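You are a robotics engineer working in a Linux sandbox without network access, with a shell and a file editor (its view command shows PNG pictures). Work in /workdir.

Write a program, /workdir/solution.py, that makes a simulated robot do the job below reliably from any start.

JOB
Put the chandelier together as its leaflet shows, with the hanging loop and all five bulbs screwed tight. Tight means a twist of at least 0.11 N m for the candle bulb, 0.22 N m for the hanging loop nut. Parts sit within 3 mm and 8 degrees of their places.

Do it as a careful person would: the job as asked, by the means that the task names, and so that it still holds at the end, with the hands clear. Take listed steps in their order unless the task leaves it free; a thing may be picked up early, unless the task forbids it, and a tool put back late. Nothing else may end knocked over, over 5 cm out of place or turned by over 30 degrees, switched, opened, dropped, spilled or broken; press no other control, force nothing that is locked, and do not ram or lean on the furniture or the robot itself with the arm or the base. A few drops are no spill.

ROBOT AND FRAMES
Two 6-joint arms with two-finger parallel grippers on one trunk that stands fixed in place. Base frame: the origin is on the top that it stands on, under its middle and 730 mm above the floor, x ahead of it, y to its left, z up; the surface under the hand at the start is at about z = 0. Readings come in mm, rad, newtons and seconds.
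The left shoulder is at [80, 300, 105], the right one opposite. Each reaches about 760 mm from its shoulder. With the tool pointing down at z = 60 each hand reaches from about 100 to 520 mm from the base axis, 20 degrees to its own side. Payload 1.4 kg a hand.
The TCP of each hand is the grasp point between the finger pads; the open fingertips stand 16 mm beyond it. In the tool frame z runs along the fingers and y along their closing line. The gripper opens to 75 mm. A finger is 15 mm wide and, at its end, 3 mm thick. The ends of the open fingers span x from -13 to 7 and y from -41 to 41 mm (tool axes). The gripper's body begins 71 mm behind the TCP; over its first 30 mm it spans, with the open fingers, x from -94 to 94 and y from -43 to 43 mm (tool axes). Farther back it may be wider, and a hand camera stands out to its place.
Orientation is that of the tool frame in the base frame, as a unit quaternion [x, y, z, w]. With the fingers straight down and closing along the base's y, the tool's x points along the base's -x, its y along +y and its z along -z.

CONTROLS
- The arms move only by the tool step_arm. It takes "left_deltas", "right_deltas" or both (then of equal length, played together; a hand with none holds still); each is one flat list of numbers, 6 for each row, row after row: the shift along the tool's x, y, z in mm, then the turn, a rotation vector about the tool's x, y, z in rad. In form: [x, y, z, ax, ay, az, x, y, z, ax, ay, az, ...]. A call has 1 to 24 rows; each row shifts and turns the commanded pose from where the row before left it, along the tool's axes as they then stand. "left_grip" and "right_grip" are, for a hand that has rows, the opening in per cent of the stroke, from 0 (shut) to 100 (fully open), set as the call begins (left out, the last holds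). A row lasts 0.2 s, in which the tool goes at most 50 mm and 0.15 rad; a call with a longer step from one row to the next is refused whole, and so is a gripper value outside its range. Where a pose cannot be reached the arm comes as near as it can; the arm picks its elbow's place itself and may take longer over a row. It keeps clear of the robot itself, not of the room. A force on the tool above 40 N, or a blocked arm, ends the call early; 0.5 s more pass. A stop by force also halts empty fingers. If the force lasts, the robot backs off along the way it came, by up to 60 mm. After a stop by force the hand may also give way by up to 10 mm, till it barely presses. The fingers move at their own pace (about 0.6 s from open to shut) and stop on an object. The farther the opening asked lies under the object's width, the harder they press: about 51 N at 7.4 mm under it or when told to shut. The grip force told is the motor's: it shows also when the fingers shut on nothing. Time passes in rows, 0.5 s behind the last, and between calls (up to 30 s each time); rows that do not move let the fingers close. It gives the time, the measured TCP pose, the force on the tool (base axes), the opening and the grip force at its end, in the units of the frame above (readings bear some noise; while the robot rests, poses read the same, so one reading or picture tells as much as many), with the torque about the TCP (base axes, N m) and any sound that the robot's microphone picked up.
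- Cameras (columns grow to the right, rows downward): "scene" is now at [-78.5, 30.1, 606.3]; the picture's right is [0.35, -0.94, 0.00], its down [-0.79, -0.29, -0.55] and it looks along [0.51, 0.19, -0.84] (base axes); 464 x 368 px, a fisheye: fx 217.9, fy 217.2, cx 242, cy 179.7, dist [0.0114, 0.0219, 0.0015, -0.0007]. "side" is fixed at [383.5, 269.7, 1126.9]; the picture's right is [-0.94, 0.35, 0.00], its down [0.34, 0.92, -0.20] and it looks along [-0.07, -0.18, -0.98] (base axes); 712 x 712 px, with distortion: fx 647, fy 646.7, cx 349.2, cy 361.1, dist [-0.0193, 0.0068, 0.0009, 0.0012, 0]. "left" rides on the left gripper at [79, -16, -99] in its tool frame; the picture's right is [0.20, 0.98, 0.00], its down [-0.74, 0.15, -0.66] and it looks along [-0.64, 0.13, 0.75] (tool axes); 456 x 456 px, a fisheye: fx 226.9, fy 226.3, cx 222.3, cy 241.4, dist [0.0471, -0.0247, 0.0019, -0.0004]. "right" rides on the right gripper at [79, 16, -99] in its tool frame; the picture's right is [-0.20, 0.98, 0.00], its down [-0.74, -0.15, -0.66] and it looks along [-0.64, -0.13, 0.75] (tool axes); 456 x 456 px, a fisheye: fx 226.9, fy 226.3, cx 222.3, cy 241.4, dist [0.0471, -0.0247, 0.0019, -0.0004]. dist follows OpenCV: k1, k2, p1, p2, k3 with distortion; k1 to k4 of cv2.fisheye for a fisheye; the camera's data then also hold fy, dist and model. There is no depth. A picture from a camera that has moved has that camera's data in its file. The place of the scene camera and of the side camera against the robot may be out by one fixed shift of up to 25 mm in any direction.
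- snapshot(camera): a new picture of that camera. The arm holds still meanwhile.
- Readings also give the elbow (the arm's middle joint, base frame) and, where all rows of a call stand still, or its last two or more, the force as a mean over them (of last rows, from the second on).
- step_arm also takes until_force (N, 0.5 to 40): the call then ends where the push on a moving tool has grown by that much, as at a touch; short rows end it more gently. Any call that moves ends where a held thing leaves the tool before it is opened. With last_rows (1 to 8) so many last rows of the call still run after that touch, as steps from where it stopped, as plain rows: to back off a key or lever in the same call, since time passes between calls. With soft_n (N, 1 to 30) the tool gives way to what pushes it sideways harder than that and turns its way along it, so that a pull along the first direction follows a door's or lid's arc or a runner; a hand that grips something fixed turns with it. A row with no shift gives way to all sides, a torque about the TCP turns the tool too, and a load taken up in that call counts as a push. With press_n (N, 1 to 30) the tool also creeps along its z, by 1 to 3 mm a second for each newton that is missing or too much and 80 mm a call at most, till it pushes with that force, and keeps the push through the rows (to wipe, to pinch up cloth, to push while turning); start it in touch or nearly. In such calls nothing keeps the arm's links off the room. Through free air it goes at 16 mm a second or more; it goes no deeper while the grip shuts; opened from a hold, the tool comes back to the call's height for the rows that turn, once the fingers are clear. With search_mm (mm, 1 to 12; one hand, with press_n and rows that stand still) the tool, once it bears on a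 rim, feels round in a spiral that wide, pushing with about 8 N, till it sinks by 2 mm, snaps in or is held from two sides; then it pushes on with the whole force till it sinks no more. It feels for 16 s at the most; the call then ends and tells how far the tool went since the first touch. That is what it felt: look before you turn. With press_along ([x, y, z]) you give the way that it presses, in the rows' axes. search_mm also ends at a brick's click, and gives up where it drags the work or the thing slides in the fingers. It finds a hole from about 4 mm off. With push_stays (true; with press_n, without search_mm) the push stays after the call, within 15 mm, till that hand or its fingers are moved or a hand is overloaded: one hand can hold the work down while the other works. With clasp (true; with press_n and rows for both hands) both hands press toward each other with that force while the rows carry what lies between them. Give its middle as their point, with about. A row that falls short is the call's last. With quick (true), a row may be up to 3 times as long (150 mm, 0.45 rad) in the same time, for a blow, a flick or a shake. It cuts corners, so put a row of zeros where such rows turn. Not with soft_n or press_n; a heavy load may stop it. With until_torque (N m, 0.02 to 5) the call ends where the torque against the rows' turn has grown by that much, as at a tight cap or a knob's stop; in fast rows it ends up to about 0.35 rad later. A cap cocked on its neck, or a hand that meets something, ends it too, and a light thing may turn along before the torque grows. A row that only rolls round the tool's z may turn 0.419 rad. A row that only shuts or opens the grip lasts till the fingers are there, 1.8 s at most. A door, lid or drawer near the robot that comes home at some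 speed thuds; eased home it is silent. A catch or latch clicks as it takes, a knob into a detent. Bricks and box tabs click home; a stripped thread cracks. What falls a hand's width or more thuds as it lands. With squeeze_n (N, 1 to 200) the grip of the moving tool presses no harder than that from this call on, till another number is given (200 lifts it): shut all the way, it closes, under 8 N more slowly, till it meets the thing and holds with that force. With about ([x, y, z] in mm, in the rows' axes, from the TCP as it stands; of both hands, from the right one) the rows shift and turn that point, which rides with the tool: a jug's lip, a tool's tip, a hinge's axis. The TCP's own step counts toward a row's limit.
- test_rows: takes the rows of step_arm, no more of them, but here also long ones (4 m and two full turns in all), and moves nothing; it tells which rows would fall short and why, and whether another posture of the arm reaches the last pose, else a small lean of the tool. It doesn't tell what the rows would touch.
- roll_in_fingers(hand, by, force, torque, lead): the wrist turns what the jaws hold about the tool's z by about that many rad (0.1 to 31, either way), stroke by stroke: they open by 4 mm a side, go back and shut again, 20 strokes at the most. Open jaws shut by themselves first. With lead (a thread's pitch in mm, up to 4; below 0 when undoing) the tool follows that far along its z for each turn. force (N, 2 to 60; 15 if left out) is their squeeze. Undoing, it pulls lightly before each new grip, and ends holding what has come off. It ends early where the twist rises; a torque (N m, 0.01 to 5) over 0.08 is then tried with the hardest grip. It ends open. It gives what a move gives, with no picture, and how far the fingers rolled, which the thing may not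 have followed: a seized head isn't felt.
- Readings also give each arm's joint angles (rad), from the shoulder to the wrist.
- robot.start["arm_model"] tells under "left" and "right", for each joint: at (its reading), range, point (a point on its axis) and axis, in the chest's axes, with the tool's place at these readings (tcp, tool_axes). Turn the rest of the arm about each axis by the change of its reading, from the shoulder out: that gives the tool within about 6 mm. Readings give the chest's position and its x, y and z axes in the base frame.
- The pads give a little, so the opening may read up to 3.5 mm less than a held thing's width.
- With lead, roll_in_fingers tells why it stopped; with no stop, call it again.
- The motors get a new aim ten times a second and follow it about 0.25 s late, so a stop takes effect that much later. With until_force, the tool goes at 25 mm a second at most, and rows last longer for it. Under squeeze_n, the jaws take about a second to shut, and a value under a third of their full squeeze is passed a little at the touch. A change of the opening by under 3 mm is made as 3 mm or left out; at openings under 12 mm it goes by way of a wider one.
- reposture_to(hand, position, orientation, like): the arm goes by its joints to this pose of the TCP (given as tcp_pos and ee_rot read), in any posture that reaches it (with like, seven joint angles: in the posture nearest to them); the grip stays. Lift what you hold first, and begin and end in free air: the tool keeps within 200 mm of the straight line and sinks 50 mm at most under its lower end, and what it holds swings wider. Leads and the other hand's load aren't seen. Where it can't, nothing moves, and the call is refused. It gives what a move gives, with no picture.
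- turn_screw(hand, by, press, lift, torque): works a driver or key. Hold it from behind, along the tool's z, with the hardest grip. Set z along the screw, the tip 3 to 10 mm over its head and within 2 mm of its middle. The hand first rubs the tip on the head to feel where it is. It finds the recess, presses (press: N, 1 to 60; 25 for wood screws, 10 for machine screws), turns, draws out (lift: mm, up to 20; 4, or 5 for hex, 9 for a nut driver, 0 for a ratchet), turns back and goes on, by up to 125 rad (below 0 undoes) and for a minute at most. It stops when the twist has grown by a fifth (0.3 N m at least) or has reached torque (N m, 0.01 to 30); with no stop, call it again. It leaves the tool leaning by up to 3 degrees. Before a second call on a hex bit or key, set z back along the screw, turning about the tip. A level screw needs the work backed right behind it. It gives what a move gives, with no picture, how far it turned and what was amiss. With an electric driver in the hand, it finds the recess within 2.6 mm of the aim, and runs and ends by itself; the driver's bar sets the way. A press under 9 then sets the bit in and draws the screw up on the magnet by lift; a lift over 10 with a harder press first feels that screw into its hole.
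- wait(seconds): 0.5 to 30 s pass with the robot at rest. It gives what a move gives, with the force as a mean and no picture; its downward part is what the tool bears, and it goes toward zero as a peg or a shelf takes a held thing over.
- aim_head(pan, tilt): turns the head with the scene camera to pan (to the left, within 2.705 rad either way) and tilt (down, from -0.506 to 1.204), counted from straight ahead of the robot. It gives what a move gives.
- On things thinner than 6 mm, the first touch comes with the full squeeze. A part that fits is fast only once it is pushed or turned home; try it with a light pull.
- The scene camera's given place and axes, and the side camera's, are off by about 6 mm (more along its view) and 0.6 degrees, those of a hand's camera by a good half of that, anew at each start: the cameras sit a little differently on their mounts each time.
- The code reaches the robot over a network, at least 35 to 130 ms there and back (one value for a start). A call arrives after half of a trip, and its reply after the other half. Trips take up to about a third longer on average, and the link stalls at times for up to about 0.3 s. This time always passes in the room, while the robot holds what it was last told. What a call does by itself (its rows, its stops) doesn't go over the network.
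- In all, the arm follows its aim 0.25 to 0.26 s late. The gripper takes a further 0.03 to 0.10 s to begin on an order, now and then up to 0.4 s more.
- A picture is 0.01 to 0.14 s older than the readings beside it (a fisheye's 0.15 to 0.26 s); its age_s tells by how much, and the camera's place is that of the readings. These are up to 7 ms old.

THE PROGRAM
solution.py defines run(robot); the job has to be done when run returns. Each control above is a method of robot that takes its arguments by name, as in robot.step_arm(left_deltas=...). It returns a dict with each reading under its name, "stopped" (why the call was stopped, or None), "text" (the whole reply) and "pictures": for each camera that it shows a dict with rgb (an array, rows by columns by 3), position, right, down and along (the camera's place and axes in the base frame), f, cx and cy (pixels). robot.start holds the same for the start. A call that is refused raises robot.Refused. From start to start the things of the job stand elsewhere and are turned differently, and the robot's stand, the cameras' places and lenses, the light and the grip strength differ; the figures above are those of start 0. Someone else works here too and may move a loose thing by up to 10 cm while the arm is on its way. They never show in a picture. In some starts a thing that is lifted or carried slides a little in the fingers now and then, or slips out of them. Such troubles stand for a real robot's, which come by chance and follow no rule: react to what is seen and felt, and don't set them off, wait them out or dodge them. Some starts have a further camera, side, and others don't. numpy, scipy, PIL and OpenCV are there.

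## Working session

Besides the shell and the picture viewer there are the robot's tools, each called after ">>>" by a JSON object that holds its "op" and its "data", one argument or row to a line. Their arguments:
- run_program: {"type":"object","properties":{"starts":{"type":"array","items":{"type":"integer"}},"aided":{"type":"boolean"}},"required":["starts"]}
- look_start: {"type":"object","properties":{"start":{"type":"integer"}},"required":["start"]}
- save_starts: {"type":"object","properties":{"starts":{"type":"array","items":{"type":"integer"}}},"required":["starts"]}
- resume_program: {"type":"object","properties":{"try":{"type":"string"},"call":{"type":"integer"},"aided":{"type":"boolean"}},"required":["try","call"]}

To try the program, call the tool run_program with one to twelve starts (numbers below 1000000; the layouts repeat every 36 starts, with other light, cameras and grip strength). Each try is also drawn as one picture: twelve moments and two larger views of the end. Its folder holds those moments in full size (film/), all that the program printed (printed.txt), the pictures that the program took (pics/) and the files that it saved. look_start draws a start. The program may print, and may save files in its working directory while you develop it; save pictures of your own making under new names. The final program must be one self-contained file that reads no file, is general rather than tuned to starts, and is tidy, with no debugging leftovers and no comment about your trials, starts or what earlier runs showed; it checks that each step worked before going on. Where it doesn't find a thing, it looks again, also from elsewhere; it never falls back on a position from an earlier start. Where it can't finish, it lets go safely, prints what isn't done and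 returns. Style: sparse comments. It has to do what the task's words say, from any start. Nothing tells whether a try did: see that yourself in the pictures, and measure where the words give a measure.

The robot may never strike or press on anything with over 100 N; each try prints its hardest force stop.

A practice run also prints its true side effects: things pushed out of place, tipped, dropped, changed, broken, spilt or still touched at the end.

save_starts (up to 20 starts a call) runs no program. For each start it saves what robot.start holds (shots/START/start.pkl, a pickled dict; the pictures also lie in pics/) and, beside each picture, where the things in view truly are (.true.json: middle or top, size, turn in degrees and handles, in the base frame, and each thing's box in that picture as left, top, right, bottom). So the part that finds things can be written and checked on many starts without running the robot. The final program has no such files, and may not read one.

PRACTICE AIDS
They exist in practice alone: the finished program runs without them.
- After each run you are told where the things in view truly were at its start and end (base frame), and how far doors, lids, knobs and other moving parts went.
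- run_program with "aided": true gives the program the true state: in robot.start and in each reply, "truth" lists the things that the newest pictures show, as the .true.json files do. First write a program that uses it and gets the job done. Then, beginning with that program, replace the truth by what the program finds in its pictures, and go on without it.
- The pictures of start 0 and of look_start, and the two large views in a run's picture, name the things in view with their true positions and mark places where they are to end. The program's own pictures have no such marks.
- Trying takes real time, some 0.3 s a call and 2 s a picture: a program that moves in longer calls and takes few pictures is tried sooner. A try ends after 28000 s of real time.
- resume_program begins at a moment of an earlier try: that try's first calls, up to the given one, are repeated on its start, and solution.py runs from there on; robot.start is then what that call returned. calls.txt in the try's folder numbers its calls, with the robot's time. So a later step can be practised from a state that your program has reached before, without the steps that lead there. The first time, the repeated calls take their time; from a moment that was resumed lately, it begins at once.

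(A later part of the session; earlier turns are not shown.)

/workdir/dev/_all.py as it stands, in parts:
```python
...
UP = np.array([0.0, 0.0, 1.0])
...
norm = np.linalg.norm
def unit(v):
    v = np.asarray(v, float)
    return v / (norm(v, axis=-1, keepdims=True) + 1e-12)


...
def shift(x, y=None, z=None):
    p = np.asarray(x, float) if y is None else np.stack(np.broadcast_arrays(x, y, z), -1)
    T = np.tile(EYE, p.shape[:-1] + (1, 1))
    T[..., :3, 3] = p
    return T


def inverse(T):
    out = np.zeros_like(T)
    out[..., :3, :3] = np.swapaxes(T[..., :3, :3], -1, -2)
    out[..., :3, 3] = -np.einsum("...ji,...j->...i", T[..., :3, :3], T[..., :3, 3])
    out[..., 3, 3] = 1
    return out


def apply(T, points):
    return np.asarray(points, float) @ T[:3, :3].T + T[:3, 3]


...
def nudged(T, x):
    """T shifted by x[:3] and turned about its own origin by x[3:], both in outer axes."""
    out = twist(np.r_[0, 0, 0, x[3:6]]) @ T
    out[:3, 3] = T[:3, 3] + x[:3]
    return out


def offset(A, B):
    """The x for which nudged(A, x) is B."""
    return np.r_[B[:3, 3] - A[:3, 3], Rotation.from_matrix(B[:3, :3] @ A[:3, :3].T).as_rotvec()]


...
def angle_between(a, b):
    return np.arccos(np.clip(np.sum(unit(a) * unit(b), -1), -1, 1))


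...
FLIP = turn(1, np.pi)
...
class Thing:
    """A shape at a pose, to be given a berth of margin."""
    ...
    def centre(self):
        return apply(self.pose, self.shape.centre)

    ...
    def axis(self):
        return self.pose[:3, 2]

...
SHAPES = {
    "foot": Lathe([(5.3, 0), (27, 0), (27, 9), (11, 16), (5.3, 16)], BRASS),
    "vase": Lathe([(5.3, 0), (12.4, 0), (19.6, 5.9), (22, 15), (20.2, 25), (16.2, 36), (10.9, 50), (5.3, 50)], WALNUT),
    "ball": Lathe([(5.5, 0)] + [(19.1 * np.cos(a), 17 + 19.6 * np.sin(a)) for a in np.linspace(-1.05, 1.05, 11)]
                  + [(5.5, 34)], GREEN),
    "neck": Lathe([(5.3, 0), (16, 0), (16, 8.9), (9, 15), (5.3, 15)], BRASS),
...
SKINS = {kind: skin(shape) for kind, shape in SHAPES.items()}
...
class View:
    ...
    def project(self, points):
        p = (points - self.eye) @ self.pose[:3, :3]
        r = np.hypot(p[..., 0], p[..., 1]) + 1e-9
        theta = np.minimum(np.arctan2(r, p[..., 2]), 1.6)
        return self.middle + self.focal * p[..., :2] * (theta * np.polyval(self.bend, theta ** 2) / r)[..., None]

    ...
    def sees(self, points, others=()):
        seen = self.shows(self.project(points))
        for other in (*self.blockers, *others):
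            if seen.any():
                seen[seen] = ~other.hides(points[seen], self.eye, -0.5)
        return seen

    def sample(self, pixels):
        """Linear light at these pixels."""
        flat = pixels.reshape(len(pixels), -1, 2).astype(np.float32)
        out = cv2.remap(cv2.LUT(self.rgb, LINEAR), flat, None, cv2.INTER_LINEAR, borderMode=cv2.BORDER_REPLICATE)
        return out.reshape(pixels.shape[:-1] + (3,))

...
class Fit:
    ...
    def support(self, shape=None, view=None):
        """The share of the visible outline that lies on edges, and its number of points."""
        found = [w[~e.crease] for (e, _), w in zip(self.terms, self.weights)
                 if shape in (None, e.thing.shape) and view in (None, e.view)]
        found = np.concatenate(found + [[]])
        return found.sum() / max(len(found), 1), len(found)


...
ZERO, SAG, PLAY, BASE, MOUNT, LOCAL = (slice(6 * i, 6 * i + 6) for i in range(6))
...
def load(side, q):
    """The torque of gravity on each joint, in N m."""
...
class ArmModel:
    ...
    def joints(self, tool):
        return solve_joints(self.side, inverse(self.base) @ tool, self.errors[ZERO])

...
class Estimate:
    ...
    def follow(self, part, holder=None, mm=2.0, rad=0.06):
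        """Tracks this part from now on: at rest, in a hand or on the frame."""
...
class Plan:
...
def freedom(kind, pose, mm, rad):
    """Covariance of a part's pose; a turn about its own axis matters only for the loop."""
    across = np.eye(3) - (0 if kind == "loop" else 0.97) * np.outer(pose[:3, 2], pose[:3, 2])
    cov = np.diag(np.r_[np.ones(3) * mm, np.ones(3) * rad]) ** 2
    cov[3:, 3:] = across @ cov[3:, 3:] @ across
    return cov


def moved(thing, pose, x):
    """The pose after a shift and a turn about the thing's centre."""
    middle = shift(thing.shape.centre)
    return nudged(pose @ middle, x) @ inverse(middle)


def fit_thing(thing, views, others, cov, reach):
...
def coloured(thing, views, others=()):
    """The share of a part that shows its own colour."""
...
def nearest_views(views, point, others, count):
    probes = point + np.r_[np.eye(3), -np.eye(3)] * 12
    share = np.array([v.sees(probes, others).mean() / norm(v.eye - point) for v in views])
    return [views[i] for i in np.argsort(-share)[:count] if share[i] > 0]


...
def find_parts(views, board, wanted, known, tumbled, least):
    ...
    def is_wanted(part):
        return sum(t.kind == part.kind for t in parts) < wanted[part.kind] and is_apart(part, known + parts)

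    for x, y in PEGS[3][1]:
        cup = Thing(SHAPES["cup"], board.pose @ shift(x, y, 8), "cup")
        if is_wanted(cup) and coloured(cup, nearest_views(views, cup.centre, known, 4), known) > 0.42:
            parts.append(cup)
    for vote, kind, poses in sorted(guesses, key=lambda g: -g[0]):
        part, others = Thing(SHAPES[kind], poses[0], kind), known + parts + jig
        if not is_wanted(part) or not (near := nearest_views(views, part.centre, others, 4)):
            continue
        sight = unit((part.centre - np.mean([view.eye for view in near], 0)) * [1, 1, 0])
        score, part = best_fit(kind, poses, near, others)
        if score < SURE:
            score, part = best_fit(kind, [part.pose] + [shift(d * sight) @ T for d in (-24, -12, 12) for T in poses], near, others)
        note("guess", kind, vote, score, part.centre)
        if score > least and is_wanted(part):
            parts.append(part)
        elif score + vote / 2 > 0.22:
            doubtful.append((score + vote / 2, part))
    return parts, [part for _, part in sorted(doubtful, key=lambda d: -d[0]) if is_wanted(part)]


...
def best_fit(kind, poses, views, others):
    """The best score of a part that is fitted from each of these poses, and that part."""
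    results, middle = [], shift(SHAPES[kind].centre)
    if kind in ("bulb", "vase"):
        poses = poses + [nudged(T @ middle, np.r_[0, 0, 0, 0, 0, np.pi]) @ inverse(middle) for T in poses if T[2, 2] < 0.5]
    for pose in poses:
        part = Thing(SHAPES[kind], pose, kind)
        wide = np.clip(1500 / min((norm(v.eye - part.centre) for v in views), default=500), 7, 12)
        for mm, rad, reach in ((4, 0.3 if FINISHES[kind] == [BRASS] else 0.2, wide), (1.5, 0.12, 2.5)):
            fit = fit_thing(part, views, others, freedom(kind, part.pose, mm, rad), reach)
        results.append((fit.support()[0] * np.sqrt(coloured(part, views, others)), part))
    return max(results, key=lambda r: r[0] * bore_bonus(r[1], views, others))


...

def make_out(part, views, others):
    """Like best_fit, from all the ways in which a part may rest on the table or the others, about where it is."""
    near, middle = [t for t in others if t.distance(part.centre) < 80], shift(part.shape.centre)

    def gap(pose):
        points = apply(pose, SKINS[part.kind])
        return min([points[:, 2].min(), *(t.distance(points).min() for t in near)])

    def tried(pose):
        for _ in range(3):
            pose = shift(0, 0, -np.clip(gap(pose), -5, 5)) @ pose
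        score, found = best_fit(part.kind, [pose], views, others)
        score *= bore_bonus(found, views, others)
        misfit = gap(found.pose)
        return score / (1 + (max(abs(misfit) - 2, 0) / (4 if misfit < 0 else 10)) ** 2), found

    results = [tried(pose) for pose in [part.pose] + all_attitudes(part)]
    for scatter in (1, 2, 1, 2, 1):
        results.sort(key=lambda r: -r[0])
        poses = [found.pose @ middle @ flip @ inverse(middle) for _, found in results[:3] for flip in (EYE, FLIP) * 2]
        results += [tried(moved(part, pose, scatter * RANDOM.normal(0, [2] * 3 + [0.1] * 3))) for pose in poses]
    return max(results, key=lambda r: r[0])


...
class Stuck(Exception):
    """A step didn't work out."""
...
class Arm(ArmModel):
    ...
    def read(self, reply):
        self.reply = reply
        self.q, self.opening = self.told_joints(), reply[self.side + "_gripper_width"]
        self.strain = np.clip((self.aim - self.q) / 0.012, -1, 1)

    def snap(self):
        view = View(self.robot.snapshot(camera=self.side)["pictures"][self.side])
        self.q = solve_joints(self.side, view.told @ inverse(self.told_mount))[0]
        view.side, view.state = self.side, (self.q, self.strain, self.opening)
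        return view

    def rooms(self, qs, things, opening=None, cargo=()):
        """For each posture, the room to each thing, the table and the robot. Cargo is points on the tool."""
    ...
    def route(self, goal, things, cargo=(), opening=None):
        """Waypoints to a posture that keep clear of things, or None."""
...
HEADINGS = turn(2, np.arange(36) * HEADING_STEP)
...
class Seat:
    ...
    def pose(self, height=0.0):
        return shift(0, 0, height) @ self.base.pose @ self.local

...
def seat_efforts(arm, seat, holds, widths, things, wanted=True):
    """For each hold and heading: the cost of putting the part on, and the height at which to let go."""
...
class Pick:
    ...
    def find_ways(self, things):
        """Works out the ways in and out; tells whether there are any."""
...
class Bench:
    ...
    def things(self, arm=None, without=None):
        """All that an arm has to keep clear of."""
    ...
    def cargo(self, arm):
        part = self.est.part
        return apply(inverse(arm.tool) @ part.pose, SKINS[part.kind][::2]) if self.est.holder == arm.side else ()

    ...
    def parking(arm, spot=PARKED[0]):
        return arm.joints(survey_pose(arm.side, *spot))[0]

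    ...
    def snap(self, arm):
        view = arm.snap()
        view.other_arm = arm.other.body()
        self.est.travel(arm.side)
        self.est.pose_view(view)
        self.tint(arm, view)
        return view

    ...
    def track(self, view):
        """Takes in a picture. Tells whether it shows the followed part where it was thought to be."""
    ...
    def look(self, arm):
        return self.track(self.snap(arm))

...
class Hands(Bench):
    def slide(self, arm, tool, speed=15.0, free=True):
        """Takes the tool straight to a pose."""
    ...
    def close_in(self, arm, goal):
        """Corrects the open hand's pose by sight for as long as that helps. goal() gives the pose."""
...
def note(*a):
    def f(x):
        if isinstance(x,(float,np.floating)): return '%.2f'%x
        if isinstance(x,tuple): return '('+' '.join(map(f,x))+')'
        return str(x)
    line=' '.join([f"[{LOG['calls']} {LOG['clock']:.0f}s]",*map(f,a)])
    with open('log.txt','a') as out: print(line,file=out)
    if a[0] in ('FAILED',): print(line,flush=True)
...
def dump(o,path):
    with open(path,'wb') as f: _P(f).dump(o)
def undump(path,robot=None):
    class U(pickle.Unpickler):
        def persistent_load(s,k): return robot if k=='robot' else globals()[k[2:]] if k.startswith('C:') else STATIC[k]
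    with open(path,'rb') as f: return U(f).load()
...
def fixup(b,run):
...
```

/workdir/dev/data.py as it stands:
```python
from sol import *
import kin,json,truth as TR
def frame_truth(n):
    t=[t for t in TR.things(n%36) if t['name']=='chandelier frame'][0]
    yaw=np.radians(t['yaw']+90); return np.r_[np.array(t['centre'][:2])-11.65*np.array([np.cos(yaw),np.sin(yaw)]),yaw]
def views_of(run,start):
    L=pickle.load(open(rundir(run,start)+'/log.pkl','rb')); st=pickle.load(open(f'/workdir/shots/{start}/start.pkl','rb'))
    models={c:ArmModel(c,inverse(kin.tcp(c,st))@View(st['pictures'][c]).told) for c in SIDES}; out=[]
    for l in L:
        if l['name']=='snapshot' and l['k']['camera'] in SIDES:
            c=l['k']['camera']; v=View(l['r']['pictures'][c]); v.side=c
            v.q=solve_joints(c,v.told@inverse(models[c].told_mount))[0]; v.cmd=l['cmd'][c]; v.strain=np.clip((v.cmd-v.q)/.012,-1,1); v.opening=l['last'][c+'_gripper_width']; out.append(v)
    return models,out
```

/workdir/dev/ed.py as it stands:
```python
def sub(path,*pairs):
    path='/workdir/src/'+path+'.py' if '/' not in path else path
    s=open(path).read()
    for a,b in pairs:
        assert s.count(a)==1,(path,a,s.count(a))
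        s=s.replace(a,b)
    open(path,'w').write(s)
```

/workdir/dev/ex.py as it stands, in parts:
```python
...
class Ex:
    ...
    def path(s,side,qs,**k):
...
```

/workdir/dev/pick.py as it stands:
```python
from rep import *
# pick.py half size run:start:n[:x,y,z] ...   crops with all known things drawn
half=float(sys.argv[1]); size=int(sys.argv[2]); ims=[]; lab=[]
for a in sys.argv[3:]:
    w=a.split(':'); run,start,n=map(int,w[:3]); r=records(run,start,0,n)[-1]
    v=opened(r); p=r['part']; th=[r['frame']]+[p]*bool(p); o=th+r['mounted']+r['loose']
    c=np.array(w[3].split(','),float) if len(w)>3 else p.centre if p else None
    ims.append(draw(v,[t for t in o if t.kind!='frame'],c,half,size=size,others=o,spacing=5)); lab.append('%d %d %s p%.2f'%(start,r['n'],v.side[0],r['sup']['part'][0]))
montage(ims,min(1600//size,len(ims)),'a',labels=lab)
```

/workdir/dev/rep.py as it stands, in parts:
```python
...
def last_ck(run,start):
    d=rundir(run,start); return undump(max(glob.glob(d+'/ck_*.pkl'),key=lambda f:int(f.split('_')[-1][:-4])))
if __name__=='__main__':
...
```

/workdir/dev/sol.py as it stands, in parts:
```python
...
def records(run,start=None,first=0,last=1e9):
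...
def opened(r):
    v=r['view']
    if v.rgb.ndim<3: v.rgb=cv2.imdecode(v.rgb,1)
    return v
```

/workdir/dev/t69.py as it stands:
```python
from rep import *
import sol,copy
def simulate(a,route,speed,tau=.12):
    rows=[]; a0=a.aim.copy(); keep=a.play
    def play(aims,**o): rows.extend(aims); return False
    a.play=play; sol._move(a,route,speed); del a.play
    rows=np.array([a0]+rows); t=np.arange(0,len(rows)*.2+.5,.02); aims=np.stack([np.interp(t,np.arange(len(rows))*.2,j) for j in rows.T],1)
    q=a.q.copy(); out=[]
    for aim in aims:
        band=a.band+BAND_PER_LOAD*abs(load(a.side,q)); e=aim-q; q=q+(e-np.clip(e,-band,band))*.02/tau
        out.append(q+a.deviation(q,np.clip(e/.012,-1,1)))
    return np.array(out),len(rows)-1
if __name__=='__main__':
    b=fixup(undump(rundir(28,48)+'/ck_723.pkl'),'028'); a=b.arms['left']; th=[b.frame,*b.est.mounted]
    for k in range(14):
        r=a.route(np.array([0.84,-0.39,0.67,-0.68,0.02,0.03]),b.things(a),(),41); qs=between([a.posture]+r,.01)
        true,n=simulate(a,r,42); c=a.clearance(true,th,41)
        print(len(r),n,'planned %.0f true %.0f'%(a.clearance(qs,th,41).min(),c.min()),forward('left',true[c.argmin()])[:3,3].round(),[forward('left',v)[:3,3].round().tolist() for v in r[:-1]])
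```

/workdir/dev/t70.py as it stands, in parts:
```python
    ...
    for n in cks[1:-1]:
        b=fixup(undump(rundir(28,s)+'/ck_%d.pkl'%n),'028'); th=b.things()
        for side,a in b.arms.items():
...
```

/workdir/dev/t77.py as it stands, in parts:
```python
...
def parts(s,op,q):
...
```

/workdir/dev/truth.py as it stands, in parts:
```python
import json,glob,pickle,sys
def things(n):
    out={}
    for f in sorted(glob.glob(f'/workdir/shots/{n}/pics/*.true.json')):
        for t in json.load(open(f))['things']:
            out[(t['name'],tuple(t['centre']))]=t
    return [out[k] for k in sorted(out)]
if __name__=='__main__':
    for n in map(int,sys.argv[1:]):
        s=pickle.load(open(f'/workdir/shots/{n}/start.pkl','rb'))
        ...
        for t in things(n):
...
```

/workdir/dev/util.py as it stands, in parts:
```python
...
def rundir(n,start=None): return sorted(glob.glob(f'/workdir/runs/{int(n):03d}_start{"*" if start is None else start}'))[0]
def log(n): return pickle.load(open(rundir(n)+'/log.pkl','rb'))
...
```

```bash
cd /workdir/dev && python3 - <<'EOF'
import pickle,numpy as np
np.set_printoptions(suppress=True,linewidth=200)
D=pickle.load(open('/tmp/flip28.pkl','rb'))+pickle.load(open('/tmp/flip30.pkl','rb'))
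for d in D:
    if d[1]==58 and d[2]>1600 or d[1]==62 and 1290<d[2]<1340 or d[3]=='take14' and d[9]<d[11]: print(d[:4],np.round(d[4:],2))
EOF
sh lg 30 58 1600 1780 190 | grep -v "grasp error"; python3 pick.py 70 400 30:62:1300 30:62:1302 30:62:1309
```

```text
(28, 49, 1768, 'take14') [ 0.13 33.93  0.86  0.82  0.6   0.    1.    0.03  1.  ]
(28, 50, 1466, 'take14') [ 0.13 17.39  0.77  0.7   0.51 -0.01  1.    0.35  1.  ]
(28, 52, 1313, 'take14') [ 0.22 17.39  0.8   0.71  0.57  0.06  1.    0.25  1.  ]
(28, 53, 1275, 'take14') [ 0.12 91.16  0.82  0.78  0.54 -0.03  1.    0.42  1.  ]
(28, 54, 1364, 'take14') [ 0.13 23.97  0.74  0.66  0.51 -0.05  1.    0.21  1.  ]
(28, 55, 1066, 'take14') [ 0.14 86.48  0.79  0.74  0.54  0.45  1.    0.77  1.  ]
(28, 55, 1560, 'take14') [-0.09 95.56  0.81  0.77  0.55  0.51  1.    0.57  1.  ]
(28, 55, 1697, 'take14') [-0.09 95.98  0.76  0.65  0.48 -0.37  1.    0.43  1.  ]
(30, 56, 927, 'take14') [-0.12 96.37  0.79  0.74  0.51  0.32  1.    0.56  1.  ]
(30, 56, 1276, 'take14') [ 0.12 82.76  0.78  0.72  0.48  0.48  1.    0.96  1.  ]
(30, 57, 1253, 'take14') [-0.1  97.7   0.85  0.81  0.54  0.21  1.    0.38  1.  ]
(30, 57, 1543, 'take14') [ 0.13 16.98  0.79  0.71  0.54  0.12  1.    0.24  1.  ]
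(30, 58, 1148, 'take14') [ 0.21 22.8   0.81  0.73  0.59 -0.35  1.    0.41  1.  ]
(30, 58, 1605, 'take14') [  0.12 126.96   0.73   0.65   0.59   0.99   1.    -1.34   1.  ]
(30, 58, 1607, 'take0') [  0.12 131.55   0.67   0.57   0.55   0.65   1.    -1.05   1.  ]
(30, 58, 1612, 'inhand') [  0.13 133.57   0.58   0.43   0.42   0.14   1.    -0.4    1.  ]
(30, 58, 1670, 'take14') [ 0.11 25.11  0.76  0.66  0.63 -1.73  1.    1.44  1.  ]
(30, 58, 1672, 'take0') [ 0.1  14.29  0.56  0.48  0.42 -0.92  1.    1.12  1.  ]
(30, 58, 1679, 'inhand') [ 0.13  8.6   0.46  0.28  0.23 -0.21  1.    0.27  1.  ]
(30, 58, 1697, 'take14') [ 1.   71.81  0.47  0.33  0.43 -1.    1.    1.43  1.  ]
(30, 58, 1699, 'take0') [ 1.   78.13  0.19  0.27  0.37 -1.16  1.    1.73  1.  ]
(30, 58, 1706, 'inhand') [ 0.99 85.48  0.29  0.21  0.31 -1.9   1.    2.39  1.  ]
(30, 58, 1780, 'take14') [ 0.08 82.62  0.81  0.76  0.52  0.51  1.    1.    1.  ]
(30, 58, 1782, 'take0') [ 0.09 81.04  0.74  0.66  0.46  0.36  1.    1.32  1.  ]
(30, 58, 1789, 'inhand') [ 0.09 81.68  0.57  0.47  0.37 -0.34  1.    2.1   1.  ]
(30, 58, 1882, 'take14') [ -0.08 103.31   0.79   0.75   0.55   0.57   1.    -0.68   1.  ]
(30, 58, 1884, 'take0') [ -0.09 105.71   0.73   0.63   0.46  -0.05   1.    -0.02   1.  ]
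(30, 58, 1889, 'inhand') [ -0.1  105.95   0.61   0.44   0.31  -1.55   1.     1.43   1.  ]
(30, 60, 1059, 'take14') [ 0.12 23.57  0.82  0.77  0.6  -0.02  1.    0.13  1.  ]
(30, 61, 1412, 'take14') [ 0.21 18.91  0.61  0.53  0.44 -0.49  1.    0.58  1.  ]
(30, 62, 1300, 'take14') [ 0.31 17.26  0.77  0.69  0.61 -2.01  1.    1.7   1.  ]
(30, 62, 1302, 'take0') [ 0.31  9.61  0.61  0.56  0.54 -1.86  1.    1.21  1.  ]
(30, 62, 1309, 'inhand') [ 0.31  6.71  0.42  0.32  0.33 -0.37  1.    0.3   1.  ]
(30, 62, 1322, 'take14') [ 0.99 67.    0.54  0.4   0.49 -0.93  1.    1.33  1.  ]
(30, 62, 1324, 'take0') [ 0.99 77.29  0.42  0.3   0.35 -0.77  1.    1.46  1.  ]
(30, 62, 1331, 'inhand') [ 1.   83.09  0.27  0.21  0.26 -1.72  1.    2.49  1.  ]
(30, 62, 1696, 'take14') [ 0.22 55.25  0.81  0.75  0.55 -0.24  1.    0.29  1.  ]
(30, 62, 1715, 'take14') [ 0.23 66.65  0.83  0.77  0.52 -0.43  1.    1.22  1.  ]
(30, 64, 1229, 'take14') [ 0.22 19.22  0.69  0.62  0.52  0.06  1.    0.53  1.  ]
(30, 64, 1395, 'take14') [-0.09 94.2   0.81  0.74  0.54 -0.07  1.    1.17  1.  ]
(30, 64, 1515, 'take14') [ 0.21 27.97  0.82  0.74  0.56 -0.6   1.    0.68  1.  ]
(30, 66, 1470, 'take14') [ 0.12 28.39  0.7   0.63  0.45 -0.6   1.    0.67  1.  ]
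(30, 67, 1363, 'take14') [-0.08 29.09  0.76  0.7   0.5  -0.59  1.    0.66  1.  ]
[1603 2672s] PROBE 18 [ 17.17 -24.12 -0.01] [-0.32 -0.29 0. ]
[1603 2672s] PICK bulb right 3.79 direct 0 [ 360.96 -221.72 29.05] 97.50
[1605 2676s] take 14 [ 0.06 -0.37 0.58 -0. 0. 0. ]
[1607 2678s] take 0 [-0.1 0.05 -0.05 0. -0. -0. ]
[1610 2682s] width 33.20 35.00
[1612 2684s] in hand [-0.51 0.41 1.82 -0. 0.03 -0. ]
[1612 2684s] put on 1.61 release 7.60
[1612 2684s] TROUBLE no free way
[1612 2684s] put on 0.01 release 0.00
[1614 2691s] enter [ -1.5 -0.33 -19.65] [ -6.94 -11.82] [386.09 -32.03 1.16]
[1618 2696s] put down [ 2.02 3.46 3.39 -0.12 0.14 -0.01]
[1629 2717s] find on 0.06 [-2.09 2.92 -2.19 0.09 -0. -0. ]
[1668 2784s] PICK bulb right 3.10 relay 0 [ 262.32 -337.6 29.52] -45.00
[1670 2803s] take 14 [-0.65 0.26 -0.11 -0. -0. -0. ]
[1672 2804s] take 0 [ 0.11 -0.09 -0.05 -0. -0. 0. ]
[1677 2809s] width 33.20 35.00
[1679 2811s] in hand [-2.21 0.31 0.68 -0.01 -0.02 -0.01]
[1679 2811s] put on 0.19 release 0.00
[1681 2816s] enter [ -0.5 -1.9 -21.27] [13.22 0.79] [386.03 -31.92 1.16]
[1683 2817s] enter [-2.54 -2.77 -8.77] [-6.75 4.61] [386.05 -31.93 1.16]
[1685 2819s] enter [ 0.04 -1.46 -2.42] [-3.18 4.23] [386.05 -31.93 1.16]
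[1687 2820s] enter [ 0.19 1.17 -1.58] [-3.79 -4.76] [386.05 -31.94 1.16]
[1689 2821s] enter [-0.38 -0.91 4.07] [-4.15 -4.81] [385.89 -32.12 1.16]
[1691 2822s] lower 0.00 [-0.3 -0.6 -7.12 -8.22 -0.86 0. ] [True] [386.18 -32.45 1.16]
[1694 2826s] put down [-1.21 -0.15 8.31 0.01 0.05 1.06]
[1694 2826s] PICK bulb right 0.08 direct 0 [ 418.89 -335.36 68.06] 45.00
[1697 2834s] take 14 [-2.59 0. -2.56 -0.01 0.05 -0. ]
[1699 2836s] retry part (0.19 106) (0.41 102)
[1699 2836s] take 0 [ 0.54 -0.09 0.09 -0. -0.02 0. ]
[1701 2837s] retry part (0.26 111) (0.33 103)
[1703 2839s] retry part (0.25 117) (0.31 119)
[1704 2841s] width 33.50 35.00
[1706 2843s] refind [np.float64(0.2937069216183798)] 0.20 0.26 [-2.66 -1.15 7.75 -0.04 0.94 0.12]
[1706 2843s] in hand [ 5.47 1.09 -0.27 0.03 -0.95 -0.08]
[1706 2843s] put on 2.52 release 7.60
[1709 2855s] watch 170.00
[1711 2855s] refind [np.float64(0.1336023298490437), np.float64(0.1809936708816202)] 0.08 0.16 [13.91 2.2 0.12 -0.04 -0.71 0.12]
[1713 2855s] refind [np.float64(0.07188544708235389), np.float64(0.19916100733675196)] 0.09 0.17 [12.53 1.85 1.7 0.01 -0.75 0.1 ]
[1713 2855s] TROUBLE it can't be made out in the fingers
[1713 2855s] put on 0.08 release 0.00
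[1716 2868s] enter [ 0.73 -0.27 -18.6 ] [0.01 6.95] [386.15 -32.05 1.16]
[1720 2874s] put down [11.44 -8.47 12.68 1.4 0.15 -0.14]
[1733 2900s] find on 0.05 [-8.25 1.99 6.38 0.01 0.09 -0. ]
[1777 2974s] PICK bulb left 2.70 direct 0 [254.75 152.09 28.87] 45.00
[1780 2986s] take 14 [ 0.41 -0.43 0.92 -0. -0.01 -0.02]
```

View /workdir/view/a.png

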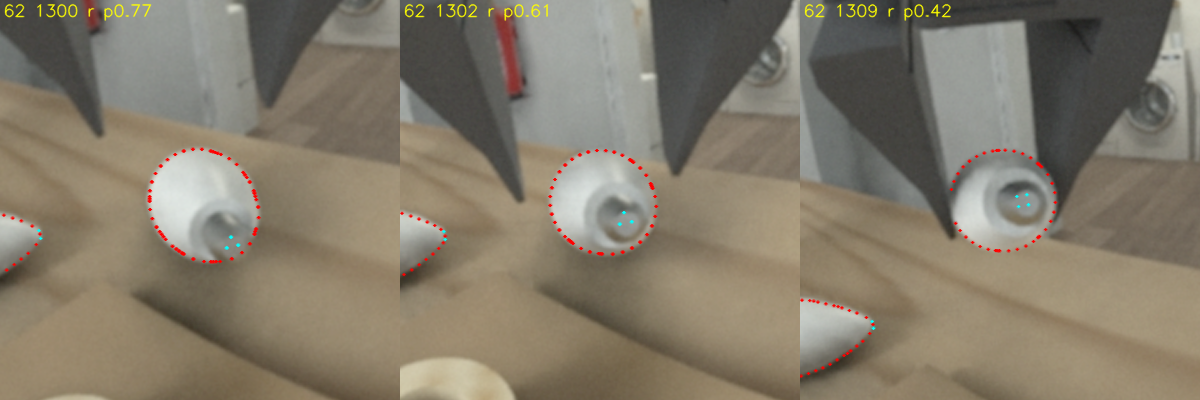

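```bash
cd /workdir/dev && cat > t83.py <<'EOF'
import os; os.environ['OPENBLAS_NUM_THREADS']='1'
from rep import *
def one(pose,views,others):
    part=Thing(SHAPES['bulb'],pose,'bulb')
    wide = np.clip(1500 / min((norm(v.eye - part.centre) for v in views), default=500), 7, 12)
    for mm, rad, reach in ((4, 0.2, wide), (1.5, 0.12, 2.5)):
        fit = fit_thing(part, views, others, freedom('bulb', part.pose, mm, rad), reach)
    return fit.support()[0] * np.sqrt(coloured(part, views, others)), part
def cue(part,view,others):
    out=[]
    def light(points): return np.median(np.log(view.sample(view.project(points)).sum(1)+0.01))
    glass=light(apply(part.pose,SKINS['bulb']))
    for z in (5,79):
        P=apply(part.pose,np.outer(z+np.array([-2,0,2]),UP)); Q=P+10*unit(view.eye-P)
        ok=view.sees(Q,[*others,part]).all()
        out.append(glass-light(P) if ok else np.nan)
    return out
if __name__=='__main__':
  out=[]
  for run in map(int,sys.argv[1:]):
   for d in sorted(glob.glob(f'/workdir/runs/{run:03d}_*')):
    s=int(d.split('start')[-1]); L=open(d+'/log.txt').read().splitlines(); want={}
    on=False
    for l in L:
        if 'PICK' in l: on='PICK bulb' in l
        elif on and ('take 14' in l or 'take 0' in l): want[int(l[1:].split()[0])]=l.split()[2]+l.split()[3]
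    for r in records(run,s,min(want,default=0),max(want,default=0)):
        if r['n'] not in want: continue
        w=want.pop(r['n']); v=opened(r); p=r['part']; o=[r['frame']]+r['mounted']+[t for t in r['loose'] if t is not p]
        a,pa=one(p.pose,[v],o); m=shift(0,0,43); b,pb=one(p.pose@m@FLIP@inverse(m),[v],o)
        ang=np.degrees(angle_between(p.axis,v.eye-p.centre))
        out.append((run,s,r['n'],w,p.axis[2],ang,a,b,*cue(pa,v,o),*cue(pb,v,o)))
  pickle.dump(out,open('/tmp/flip%s.pkl'%sys.argv[1],'wb'))
EOF
(python3 t83.py 28 & python3 t83.py 30; wait); python3 - <<'EOF'
import pickle,numpy as np
np.set_printoptions(suppress=True,linewidth=200)
D=pickle.load(open('/tmp/flip28.pkl','rb'))+pickle.load(open('/tmp/flip30.pkl','rb'))
for w in ('take14','take0'):
    X=[d for d in D if d[3]==w]; A=np.array([d[4:] for d in X])
    print(w,np.nanpercentile(A[:,4:],[2,10,50,90,98],axis=0).round(2).T,np.isnan(A[:,4:]).mean(0))
    f=lambda c:np.nan_to_num(np.clip(c,0,1)-0.5)
    r=A[:,3]/A[:,2]*np.exp(0.4*(f(A[:,6])-f(A[:,7])-f(A[:,4])+f(A[:,5])))
    for k in np.argsort(-r)[:9]: print('  ',X[k][:3],A[k].round(2),r[k].round(2))
EOF
```

```text
take14 [[ 0.11  0.63  0.99  1.35  1.52]
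 [-0.37 -0.26  0.09  0.51  1.5 ]
 [-0.46 -0.35  0.05  0.52  1.15]
 [ 0.13  0.7   1.    1.46  1.78]] [0.36231884 0.31884058 0.2173913  0.39130435]
   (30, 58, 1697) [ 1.   71.81  0.33  0.43   nan  1.75  1.53   nan] 1.95
   (30, 62, 1322) [ 0.99 67.    0.4   0.49   nan  1.64  1.58   nan] 1.83
   (30, 58, 1670) [ 0.11 25.11  0.66  0.63   nan  1.18  1.     nan] 1.43
   (30, 62, 1300) [ 0.31 17.26  0.69  0.61   nan  1.48  1.17   nan] 1.33
   (30, 64, 1543) [ 1.   67.35  0.41  0.37   nan  0.49  0.55   nan] 0.93
   (28, 53, 1445) [ 1.   75.78  0.43  0.35   nan  0.51  0.61   nan] 0.87
   (30, 64, 1395) [-0.09 94.2   0.74  0.54  0.64  0.85  0.64  0.41] 0.87
   (28, 53, 957) [ 1.   76.77  0.51  0.44  0.72  0.45  0.76   nan] 0.87
   (30, 57, 1565) [ 1.   73.    0.46  0.37   nan  0.54  0.57   nan] 0.83
take0 [[-0.27  0.08  0.59  1.06  1.3 ]
 [-0.77 -0.55  0.77  1.59  2.  ]
 [-0.75 -0.45  0.55  1.64  2.14]
 [-0.88 -0.32  0.43  0.95  1.27]] [0.26086957 0.35507246 0.34782609 0.33333333]
   (30, 58, 1699) [ 1.   78.13  0.27  0.37  0.65  1.96  2.16   nan] 1.89
   (30, 62, 1324) [ 0.99 77.29  0.3   0.35  0.64  1.79  1.83   nan] 1.65
   (30, 60, 1089) [ 1.   88.12  0.29  0.22  0.09  2.    1.97  0.11] 1.57
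   (28, 53, 959) [ 1.   87.14  0.29  0.24 -0.01  1.48  1.78   nan] 1.51
   (30, 67, 1393) [ 1.   87.75  0.32  0.25  0.08  1.62  1.86  0.33] 1.46
   (28, 55, 1236) [ 1.   87.98  0.33  0.24  0.16  1.6   1.63  0.28] 1.36
   (28, 53, 1447) [ 1.   85.84  0.34  0.27  0.12  0.88  1.17  0.46] 1.35
   (28, 54, 1716) [ 0.13 90.14  0.5   0.32  0.02  1.59  0.82 -0.43] 1.31
   (28, 50, 891) [ 1.   84.91  0.26  0.22  0.48  1.75  1.98   nan] 1.31
```

```bash
cd /workdir && python3 - <<'EOF'
import sys; sys.path.insert(0,'dev')
from ed import sub
sub('f_search',('''    results, middle = [], shift(SHAPES[kind].centre)
    if kind in ("bulb", "vase"):
        poses = poses + [nudged(T @ middle, np.r_[0, 0, 0, 0, 0, np.pi]) @ inverse(middle) for T in poses if T[2, 2] < 0.5]
''','''    results = []
'''),('''        sight = unit((part.centre - np.mean([view.eye for view in near], 0)) * [1, 1, 0])
''','''        if kind in ("bulb", "vase"):
            poses += [moved(part, T, np.r_[0, 0, 0, 0, 0, np.pi]) for T in poses if T[2, 2] < 0.5]
        sight = unit((part.centre - np.mean([view.eye for view in near], 0)) * [1, 1, 0])
'''),('''        if score > least and is_wanted(part):
            parts.append(part)
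''','''        if score > least and is_wanted(part):
            swap_ends(part, near, others)
            parts.append(part)
'''),('''def make_out(part''','''def swap_ends(part, views, others):
    """Turns a bulb's pose end for end if its outline and its dark cap speak for that. Tells whether it did."""
    def lightness(view, points):
        return np.median(np.log(view.sample(view.project(points)).sum(1) + 0.01))

    def tried(pose):
        score, bulb = best_fit("bulb", [pose], views, others)
        for view, (height, sign) in itertools.product(views, ((5, 1), (79, -1))):
            end = apply(bulb.pose, np.outer(height + np.array([-2, 0, 2]), UP))
            if view.sees(end + 10 * unit(view.eye - end), [*others, bulb]).all():
                dark = lightness(view, apply(bulb.pose, SKINS["bulb"])) - lightness(view, end)
                score *= np.exp(0.4 * sign * (np.clip(dark, 0, 1) - 0.5) / len(views))
        return score, bulb.pose

    if part.kind != "bulb":
        return False
    (score, _), (rival, pose) = tried(part.pose), tried(part.pose @ shift(2 * part.shape.centre) @ FLIP)
    note("ends", score, rival, part.centre)
    if rival > 1.1 * score:
        part.pose = pose
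    return part.pose is pose


def make_out(part'''))
EOF
cd dev && cat > t84.py <<'EOF'
import os; os.environ['OPENBLAS_NUM_THREADS']='1'
from rep import *
import sol
R=[]
sol.note=lambda *a: R.append(a)
for run in map(int,sys.argv[1:]):
   for d in sorted(glob.glob(f'/workdir/runs/{run:03d}_*')):
    s=int(d.split('start')[-1]); n=min(int(f.split('_')[-1][:-4]) for f in glob.glob(d+'/ck_*.pkl')); b=undump(d+'/ck_%d.pkl'%n)
    V={r['view'].told.tobytes():r for r in records(run,s,0,n)}; views=[opened(r) for r in V.values()]; line=''
    for p in b.loose:
        if p.kind=='bulb':
            o=[b.frame,*b.furniture,*b.est.jig,*(t for t in b.loose if t is not p)]
            sw=swap_ends(p,nearest_views(views,p.centre,o,4),o); line+=' %.2f/%.2f%s'%(R[-1][1],R[-1][2],' SWAP %s'%p.centre if sw else '')
    print(run,s,len(views),line,flush=True)
print(SHAPES['bulb'].centre)
EOF
(python3 t84.py 28 & python3 t84.py 30; wait)
```

```text
28 48 24  0.64/0.46 0.92/0.54 0.78/0.42 0.89/0.52 1.07/0.45
30 56 26  0.71/0.36 0.83/0.41 0.82/0.53 0.83/0.40 0.84/0.41
28 49 23  0.65/0.38 0.53/0.77 SWAP [ 585.77 -502.86   17.55] 0.99/0.44 0.95/0.41 0.93/0.43
30 57 21  0.95/0.46 0.80/0.40 0.96/0.47 0.86/0.46 0.72/0.55
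28 50 26  0.89/0.41 0.87/0.38 0.94/0.50 0.97/0.40 0.82/0.38
30 58 24  0.88/0.42 0.88/0.49 0.96/0.45 0.80/0.33 1.01/0.41
30 59 24  0.82/0.51 0.75/0.51 0.84/0.52 0.68/0.54 0.75/0.60
28 51 28  0.83/0.47 0.78/0.45 0.85/0.49 0.95/0.50 0.92/0.47
28 52 24  0.85/0.42 1.01/0.45 0.93/0.48 0.99/0.47 0.81/0.48
30 60 24  0.85/0.44 0.71/0.38 0.96/0.50 0.90/0.44 0.99/0.39
28 53 24  1.04/0.40 0.76/0.41 0.86/0.53 0.89/0.49 0.62/0.40
30 61 24  0.98/0.39 1.01/0.43 0.88/0.53 1.00/0.44 0.88/0.45
28 54 26  0.85/0.52 0.94/0.48 0.89/0.53 0.93/0.51 0.85/0.48
30 62 20  0.72/0.33 0.80/0.49 1.03/0.43 0.88/0.47 0.59/0.71 SWAP [ 527.85 -571.88   16.92]
28 55 24  0.96/0.43 0.76/0.42 0.84/0.48 0.76/0.58 0.74/0.51
[ 0.   0.  42.6]
30 63 28  1.01/0.49 0.80/0.47 0.90/0.36 0.97/0.47 0.91/0.44
30 64 26  0.81/0.35 0.84/0.51 0.70/0.39 0.81/0.38 0.84/0.51
30 65 24  0.82/0.48 0.79/0.46 0.95/0.47 1.00/0.44 0.82/0.38
30 66 23  0.92/0.46 0.54/0.77 SWAP [ 561.7  -406.21   17.61] 0.86/0.46 0.73/0.46 0.77/0.40
30 67 28  0.90/0.36 0.63/0.30 0.79/0.45 0.64/0.38 0.71/0.40
[ 0.   0.  42.6]
```

```bash
cd /workdir/dev && cat > t85.py <<'EOF'
from rep import *
for run,s,c in ((28,49,(585,-503,17)),(30,66,(562,-406,17))):
    d=rundir(run,s); last=None
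    for n in sorted(int(f.split('_')[-1][:-4]) for f in glob.glob(d+'/ck_*.pkl')):
        b=undump(d+'/ck_%d.pkl'%n); x=str([(p.centre.round(),p.axis.round(1)) for p in b.loose if norm(p.centre-c)<30])
        if x!=last: print(run,s,n,x)
        last=x
EOF
python3 t85.py; grep -h "TROUBLE\|PICK bulb\|push" ../runs/028_start49/log.txt ../runs/030_start66/log.txt
```

```text
28 49 52 [(array([ 587., -504.,   17.]), array([-0.6,  0.8,  0.1]))]
28 49 857 [(array([ 586., -504.,   17.]), array([ 0.6, -0.8, -0.1]))]
28 49 1766 []
30 66 52 [(array([ 563., -407.,   17.]), array([-0.9,  0.3,  0.2]))]
30 66 278 [(array([ 563., -406.,   16.]), array([ 0.9, -0.3, -0.2]))]
30 66 1349 []
[488 1008s] TROUBLE stopped in row 9 (right hand): the held thing left the tool; the commanded pose is now the measured one
[653 1336s] TROUBLE stopped in row 9 (left hand): the held thing left the tool; the commanded pose is now the measured one
[701 1452s] TROUBLE no room to grip
[771 1617s] TROUBLE the cup has rolled away
[1085 2089s] PICK bulb right 2.99 direct 0 [ 249.72 -292.31   28.71] 52.50
[1284 2405s] PICK bulb right 1.08 direct 0 [ 405.21 -295.97   28.92] 60.00
[1428 2666s] PICK bulb right 3.93 relay 0 [ 577.03 -420.21   16.56] 127.50
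[1448 2723s] PICK bulb left 0.55 direct 0 [362.68  99.81  29.33] 75.00
[1581 2965s] PICK bulb right 3.76 relay 0 [ 586.36 -503.6    16.66] 127.50
[1593 3004s] TROUBLE stopped in row 9 (right hand): the held thing left the tool; the commanded pose is now the measured one
[1640 3088s] PICK bulb right 3.65 relay 0 [ 578.33 -499.44   15.95] 127.50
[1663 3149s] PICK bulb right 0.32 direct 0 [ 263.05 -261.52   29.56] 67.50
[1766 3354s] PICK bulb right 3.90 relay 0 [ 398.77 -387.88   29.72] -52.50
[1790 3413s] PICK bulb right 0.12 direct 0 [ 412.55 -346.6    61.73] 30.00
[189 346s] TROUBLE the neck isn't where it was
[930 1527s] PICK bulb right 3.73 direct 0 [ 265.53 -416.03   29.07] 60.00
[1120 1845s] PICK bulb right 1.89 direct 0 [ 573.95 -344.69   16.68] 75.00
[1222 2049s] PICK bulb right 3.96 relay 0 [ 562.65 -406.27   16.4 ] 120.00
[1239 2087s] PICK bulb left 0.68 direct 0 [238.5  161.22  29.55] 67.50
[1358 2324s] PICK bulb right 3.37 direct 0 [ 146.82 -236.41   17.16] 90.00
[1468 2536s] PICK bulb right 4.67 relay 0 [ 548.72 -200.54   16.49] -45.00
[1493 2582s] PICK bulb right 0.88 direct 0 [ 406.76 -343.52   62.03] 45.00
```

```bash
cd /workdir && python3 - <<'EOF'
import sys; sys.path.insert(0,'dev')
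from ed import sub
sub('j_hands',('''        for distance in (14, 0):
            if not self.look(arm) and distance:
                raise Stuck(f"the {part.kind} isn't where it was")
            note("take", distance, offset(pick.pose, part.pose))
            pick.pose = part.pose
            if distance and not pick.find_ways(self.things()):
                raise Stuck("no room to grip")
            self.slide(arm, shift(distance * pick.way_in) @ part.pose @ pick.hold, free=distance > 0)
        self.close_in(arm, lambda: part.pose @ pick.hold)
''','''        view = self.snap(arm)
        if not self.track(view) or swap_ends(part, [view], self.things(without=part)):
            est.follow(None)
            raise Stuck(f"the {part.kind} doesn't lie as it seemed to")
        note("take", 14, offset(pick.pose, part.pose))
        pick.pose = part.pose
        if not pick.find_ways(self.things()):
            raise Stuck("no room to grip")
        self.slide(arm, shift(14 * pick.way_in) @ part.pose @ pick.hold)
        self.look(arm)
        note("take", 0, offset(pick.pose, part.pose))
        self.slide(arm, part.pose @ pick.hold, free=False)
        self.close_in(arm, lambda: part.pose @ pick.hold)
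'''))
EOF
cat dev/t70.py; sh dev/lg 30 58 1580 1604 200; awk '$1>=1603 && $1<=1614' runs/030_start58/moves.txt | cut -c1-70;  awk '$1>=1595 && $1<=1603' runs/030_start58/moves.txt | cut -c1-70
```

```text
from t69 import *
res=[]
for s in (49,50,51,52):
    cks=sorted(int(f.split('_')[-1][:-4]) for f in glob.glob(rundir(28,s)+'/ck_*.pkl'))
    M=[l for l in open(rundir(28,s)+'/moves.txt')]
    for n in cks[1:-1]:
        b=fixup(undump(rundir(28,s)+'/ck_%d.pkl'%n),'028'); th=b.things()
        for side,a in b.arms.items():
            l=next((l for l in M if int(l.split()[0])>n and l.split()[1]==side[0]),None)
            if not l or ' v4' not in l: continue
            g=np.array(l.split('|')[1].split()[1:],float); t=time.time(); r=a.route(g,b.things(a)); t=time.time()-t
            if r is None: print(s,n,side,'none',a.gap([a.posture,g],b.other(a).body())); continue
            qs=between([a.posture]+r,.01); true,k=simulate(a,r,42); res.append((a.clearance(qs,th).min(),a.clearance(true,th).min(),t,s,n,len(r)))
res=np.array(res); print(len(res),res[:,2].mean()); print(res[np.argsort(res[:,1])[:12]])
[1580 2629s] width 33.50
[1582 2633s] stroke True 18/19 height 1.27 dragged 0.14 True [0.08 0.02] [386.07 -31.64 1.15] 0.10 33.50
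[1584 2637s] stroke True 19/19 height 1.07 dragged -0.07 True [ 0.03 -0.04] [386.16 -31.85 1.16] 0.15 33.50
[1586 2641s] stroke True 19/19 height 1.02 dragged 0.14 True [-0.05 0.08] [386.35 -31.66 1.15] 0.18 33.50
[1588 2646s] stroke True 19/19 height 0.96 dragged -0.10 True [-0.02 0.01] [386.31 -31.72 1.16] 0.27 33.50
[1590 2648s] stroke True 8/9 height 0.82 dragged -0.03 True [0. 0.01] [386.39 -31.7 1.16] 0.30 33.50
[1592 2651s] stroke True 8/9 height 0.67 dragged 0.06 True [0.04 0.03] [386.65 -31.72 1.15] 0.53 33.50
[1594 2654s] checkpoint SEAT 18 bulb cpu 542
[1599 2663s] retry 0 (0.11 253) (0.12 253) (0.30 404) (0.41 396)
[1599 2663s] retry 1 (0.11 253) (0.68 252) (0.30 404) (0.36 397)
[1603 2672s] PROBE 18 [ 17.17 -24.12 -0.01] [-0.32 -0.29 0. ]
[1603 2672s] PICK bulb right 3.79 direct 0 [ 360.96 -221.72 29.05] 97.50
1603 r v40 F| q -0.25 -0.49  0.09 -0.33 -0.01 -0.01 | go  -985  -277  
1604 r v42 F| q  0.15  0.24  0.18 -0.45  0.30  0.84 | go   408   733  
1606 r v15 F| q  0.17  0.27  0.25 -0.55  0.30  0.81 | go    29    30  
1608 r v15 c| q  0.18  0.28  0.29 -0.61  0.30  0.80 | go     9    16  
1611 r v15 F| q  0.15  0.25  0.18 -0.45  0.30  0.84 | go   -37   -41  
1613 r v30 F| q -0.23 -0.11  0.64 -0.58 -0.02 -0.29 | go  -390  -360  
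1596 r v20 F| q  0.55 -0.02 -0.10 -0.63 -0.49 -0.45 | go    -2    46  
1597 r v40 F| q -0.25 -0.49  0.09 -0.33 -0.01 -0.01 | go  -804  -467  
1598 l v42 F| q -0.81 -0.59  0.05 -0.11 -0.16 -0.17 | go -1063   -96  
1600 l v40 F| q  0.24 -0.49  0.10 -0.32  0.01  0.01 | go  1051   102  
1601 r v42 F| q  0.74 -0.21 -0.18 -0.24 -0.06 -0.17 | go   995   285  
1603 r v40 F| q -0.25 -0.49  0.09 -0.33 -0.01 -0.01 | go  -985  -277  
```

```bash
cd /workdir/dev && cat > t86.py <<'EOF'
import os; os.environ['OPENBLAS_NUM_THREADS']='1'
from rep import *
b=fixup(undump(rundir(30,58)+'/ck_1594.pkl'),'030'); seat=b.order[18]
r=records(30,58,1612,1612)[-1]; a=b.arms['right']; a.q,a.strain,a.opening=r['view'].state
l=b.arms['left']; l.q=b.parking(l)-l.errors[ZERO]
part=min(b.loose,key=lambda p:norm(p.centre-r['part'].centre)); b.loose.remove(part); part.pose=r['part'].pose; b.est.follow(part,'right')
hold=inverse(part.pose)@a.tool
cost,release=(x[0] for x in seat_efforts(a,seat,hold[None],a.opening+2,b.things())); print(cost.round(1)); k=cost.argmin()
g=a.joints(seat.pose(seat.depth+20)@HEADINGS[k]@hold)[0]; print(a.posture,g)
th=b.things(a); E=a.rooms([a.posture,g],th,None,b.cargo(a))
for e in E: print([(th[i].kind if i<len(th) else i-len(th),round(e[i])) for i in np.flatnonzero(e<25)])
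for _ in range(6):
    t=time.time(); w=a.route(g,th,b.cargo(a)); print(w and len(w),time.time()-t)
EOF
python3 t86.py
```

```text
[ inf  inf  inf  inf  inf  inf  inf  inf  inf  inf  inf  inf  inf  inf  inf  inf  inf  inf  inf  inf  inf  inf  inf  inf  inf  inf  inf  inf  inf  inf  inf 13.6  5.1
  3.6  2.5  1.6]
[ 0.16  0.25  0.17 -0.44  0.3   0.83] [ 0.84 -0.21  1.   -2.46  0.32 -0.05]
[('sleeve', 17), ('bulb', 9), ('frame', 18)]
[('cup', 23), ('sleeve', 23), ('frame', 19)]
None 3.620310068130493
3 0.24759960174560547
3 0.3825540542602539
3 0.2539806365966797
3 1.2080912590026855
3 1.3082756996154785
```

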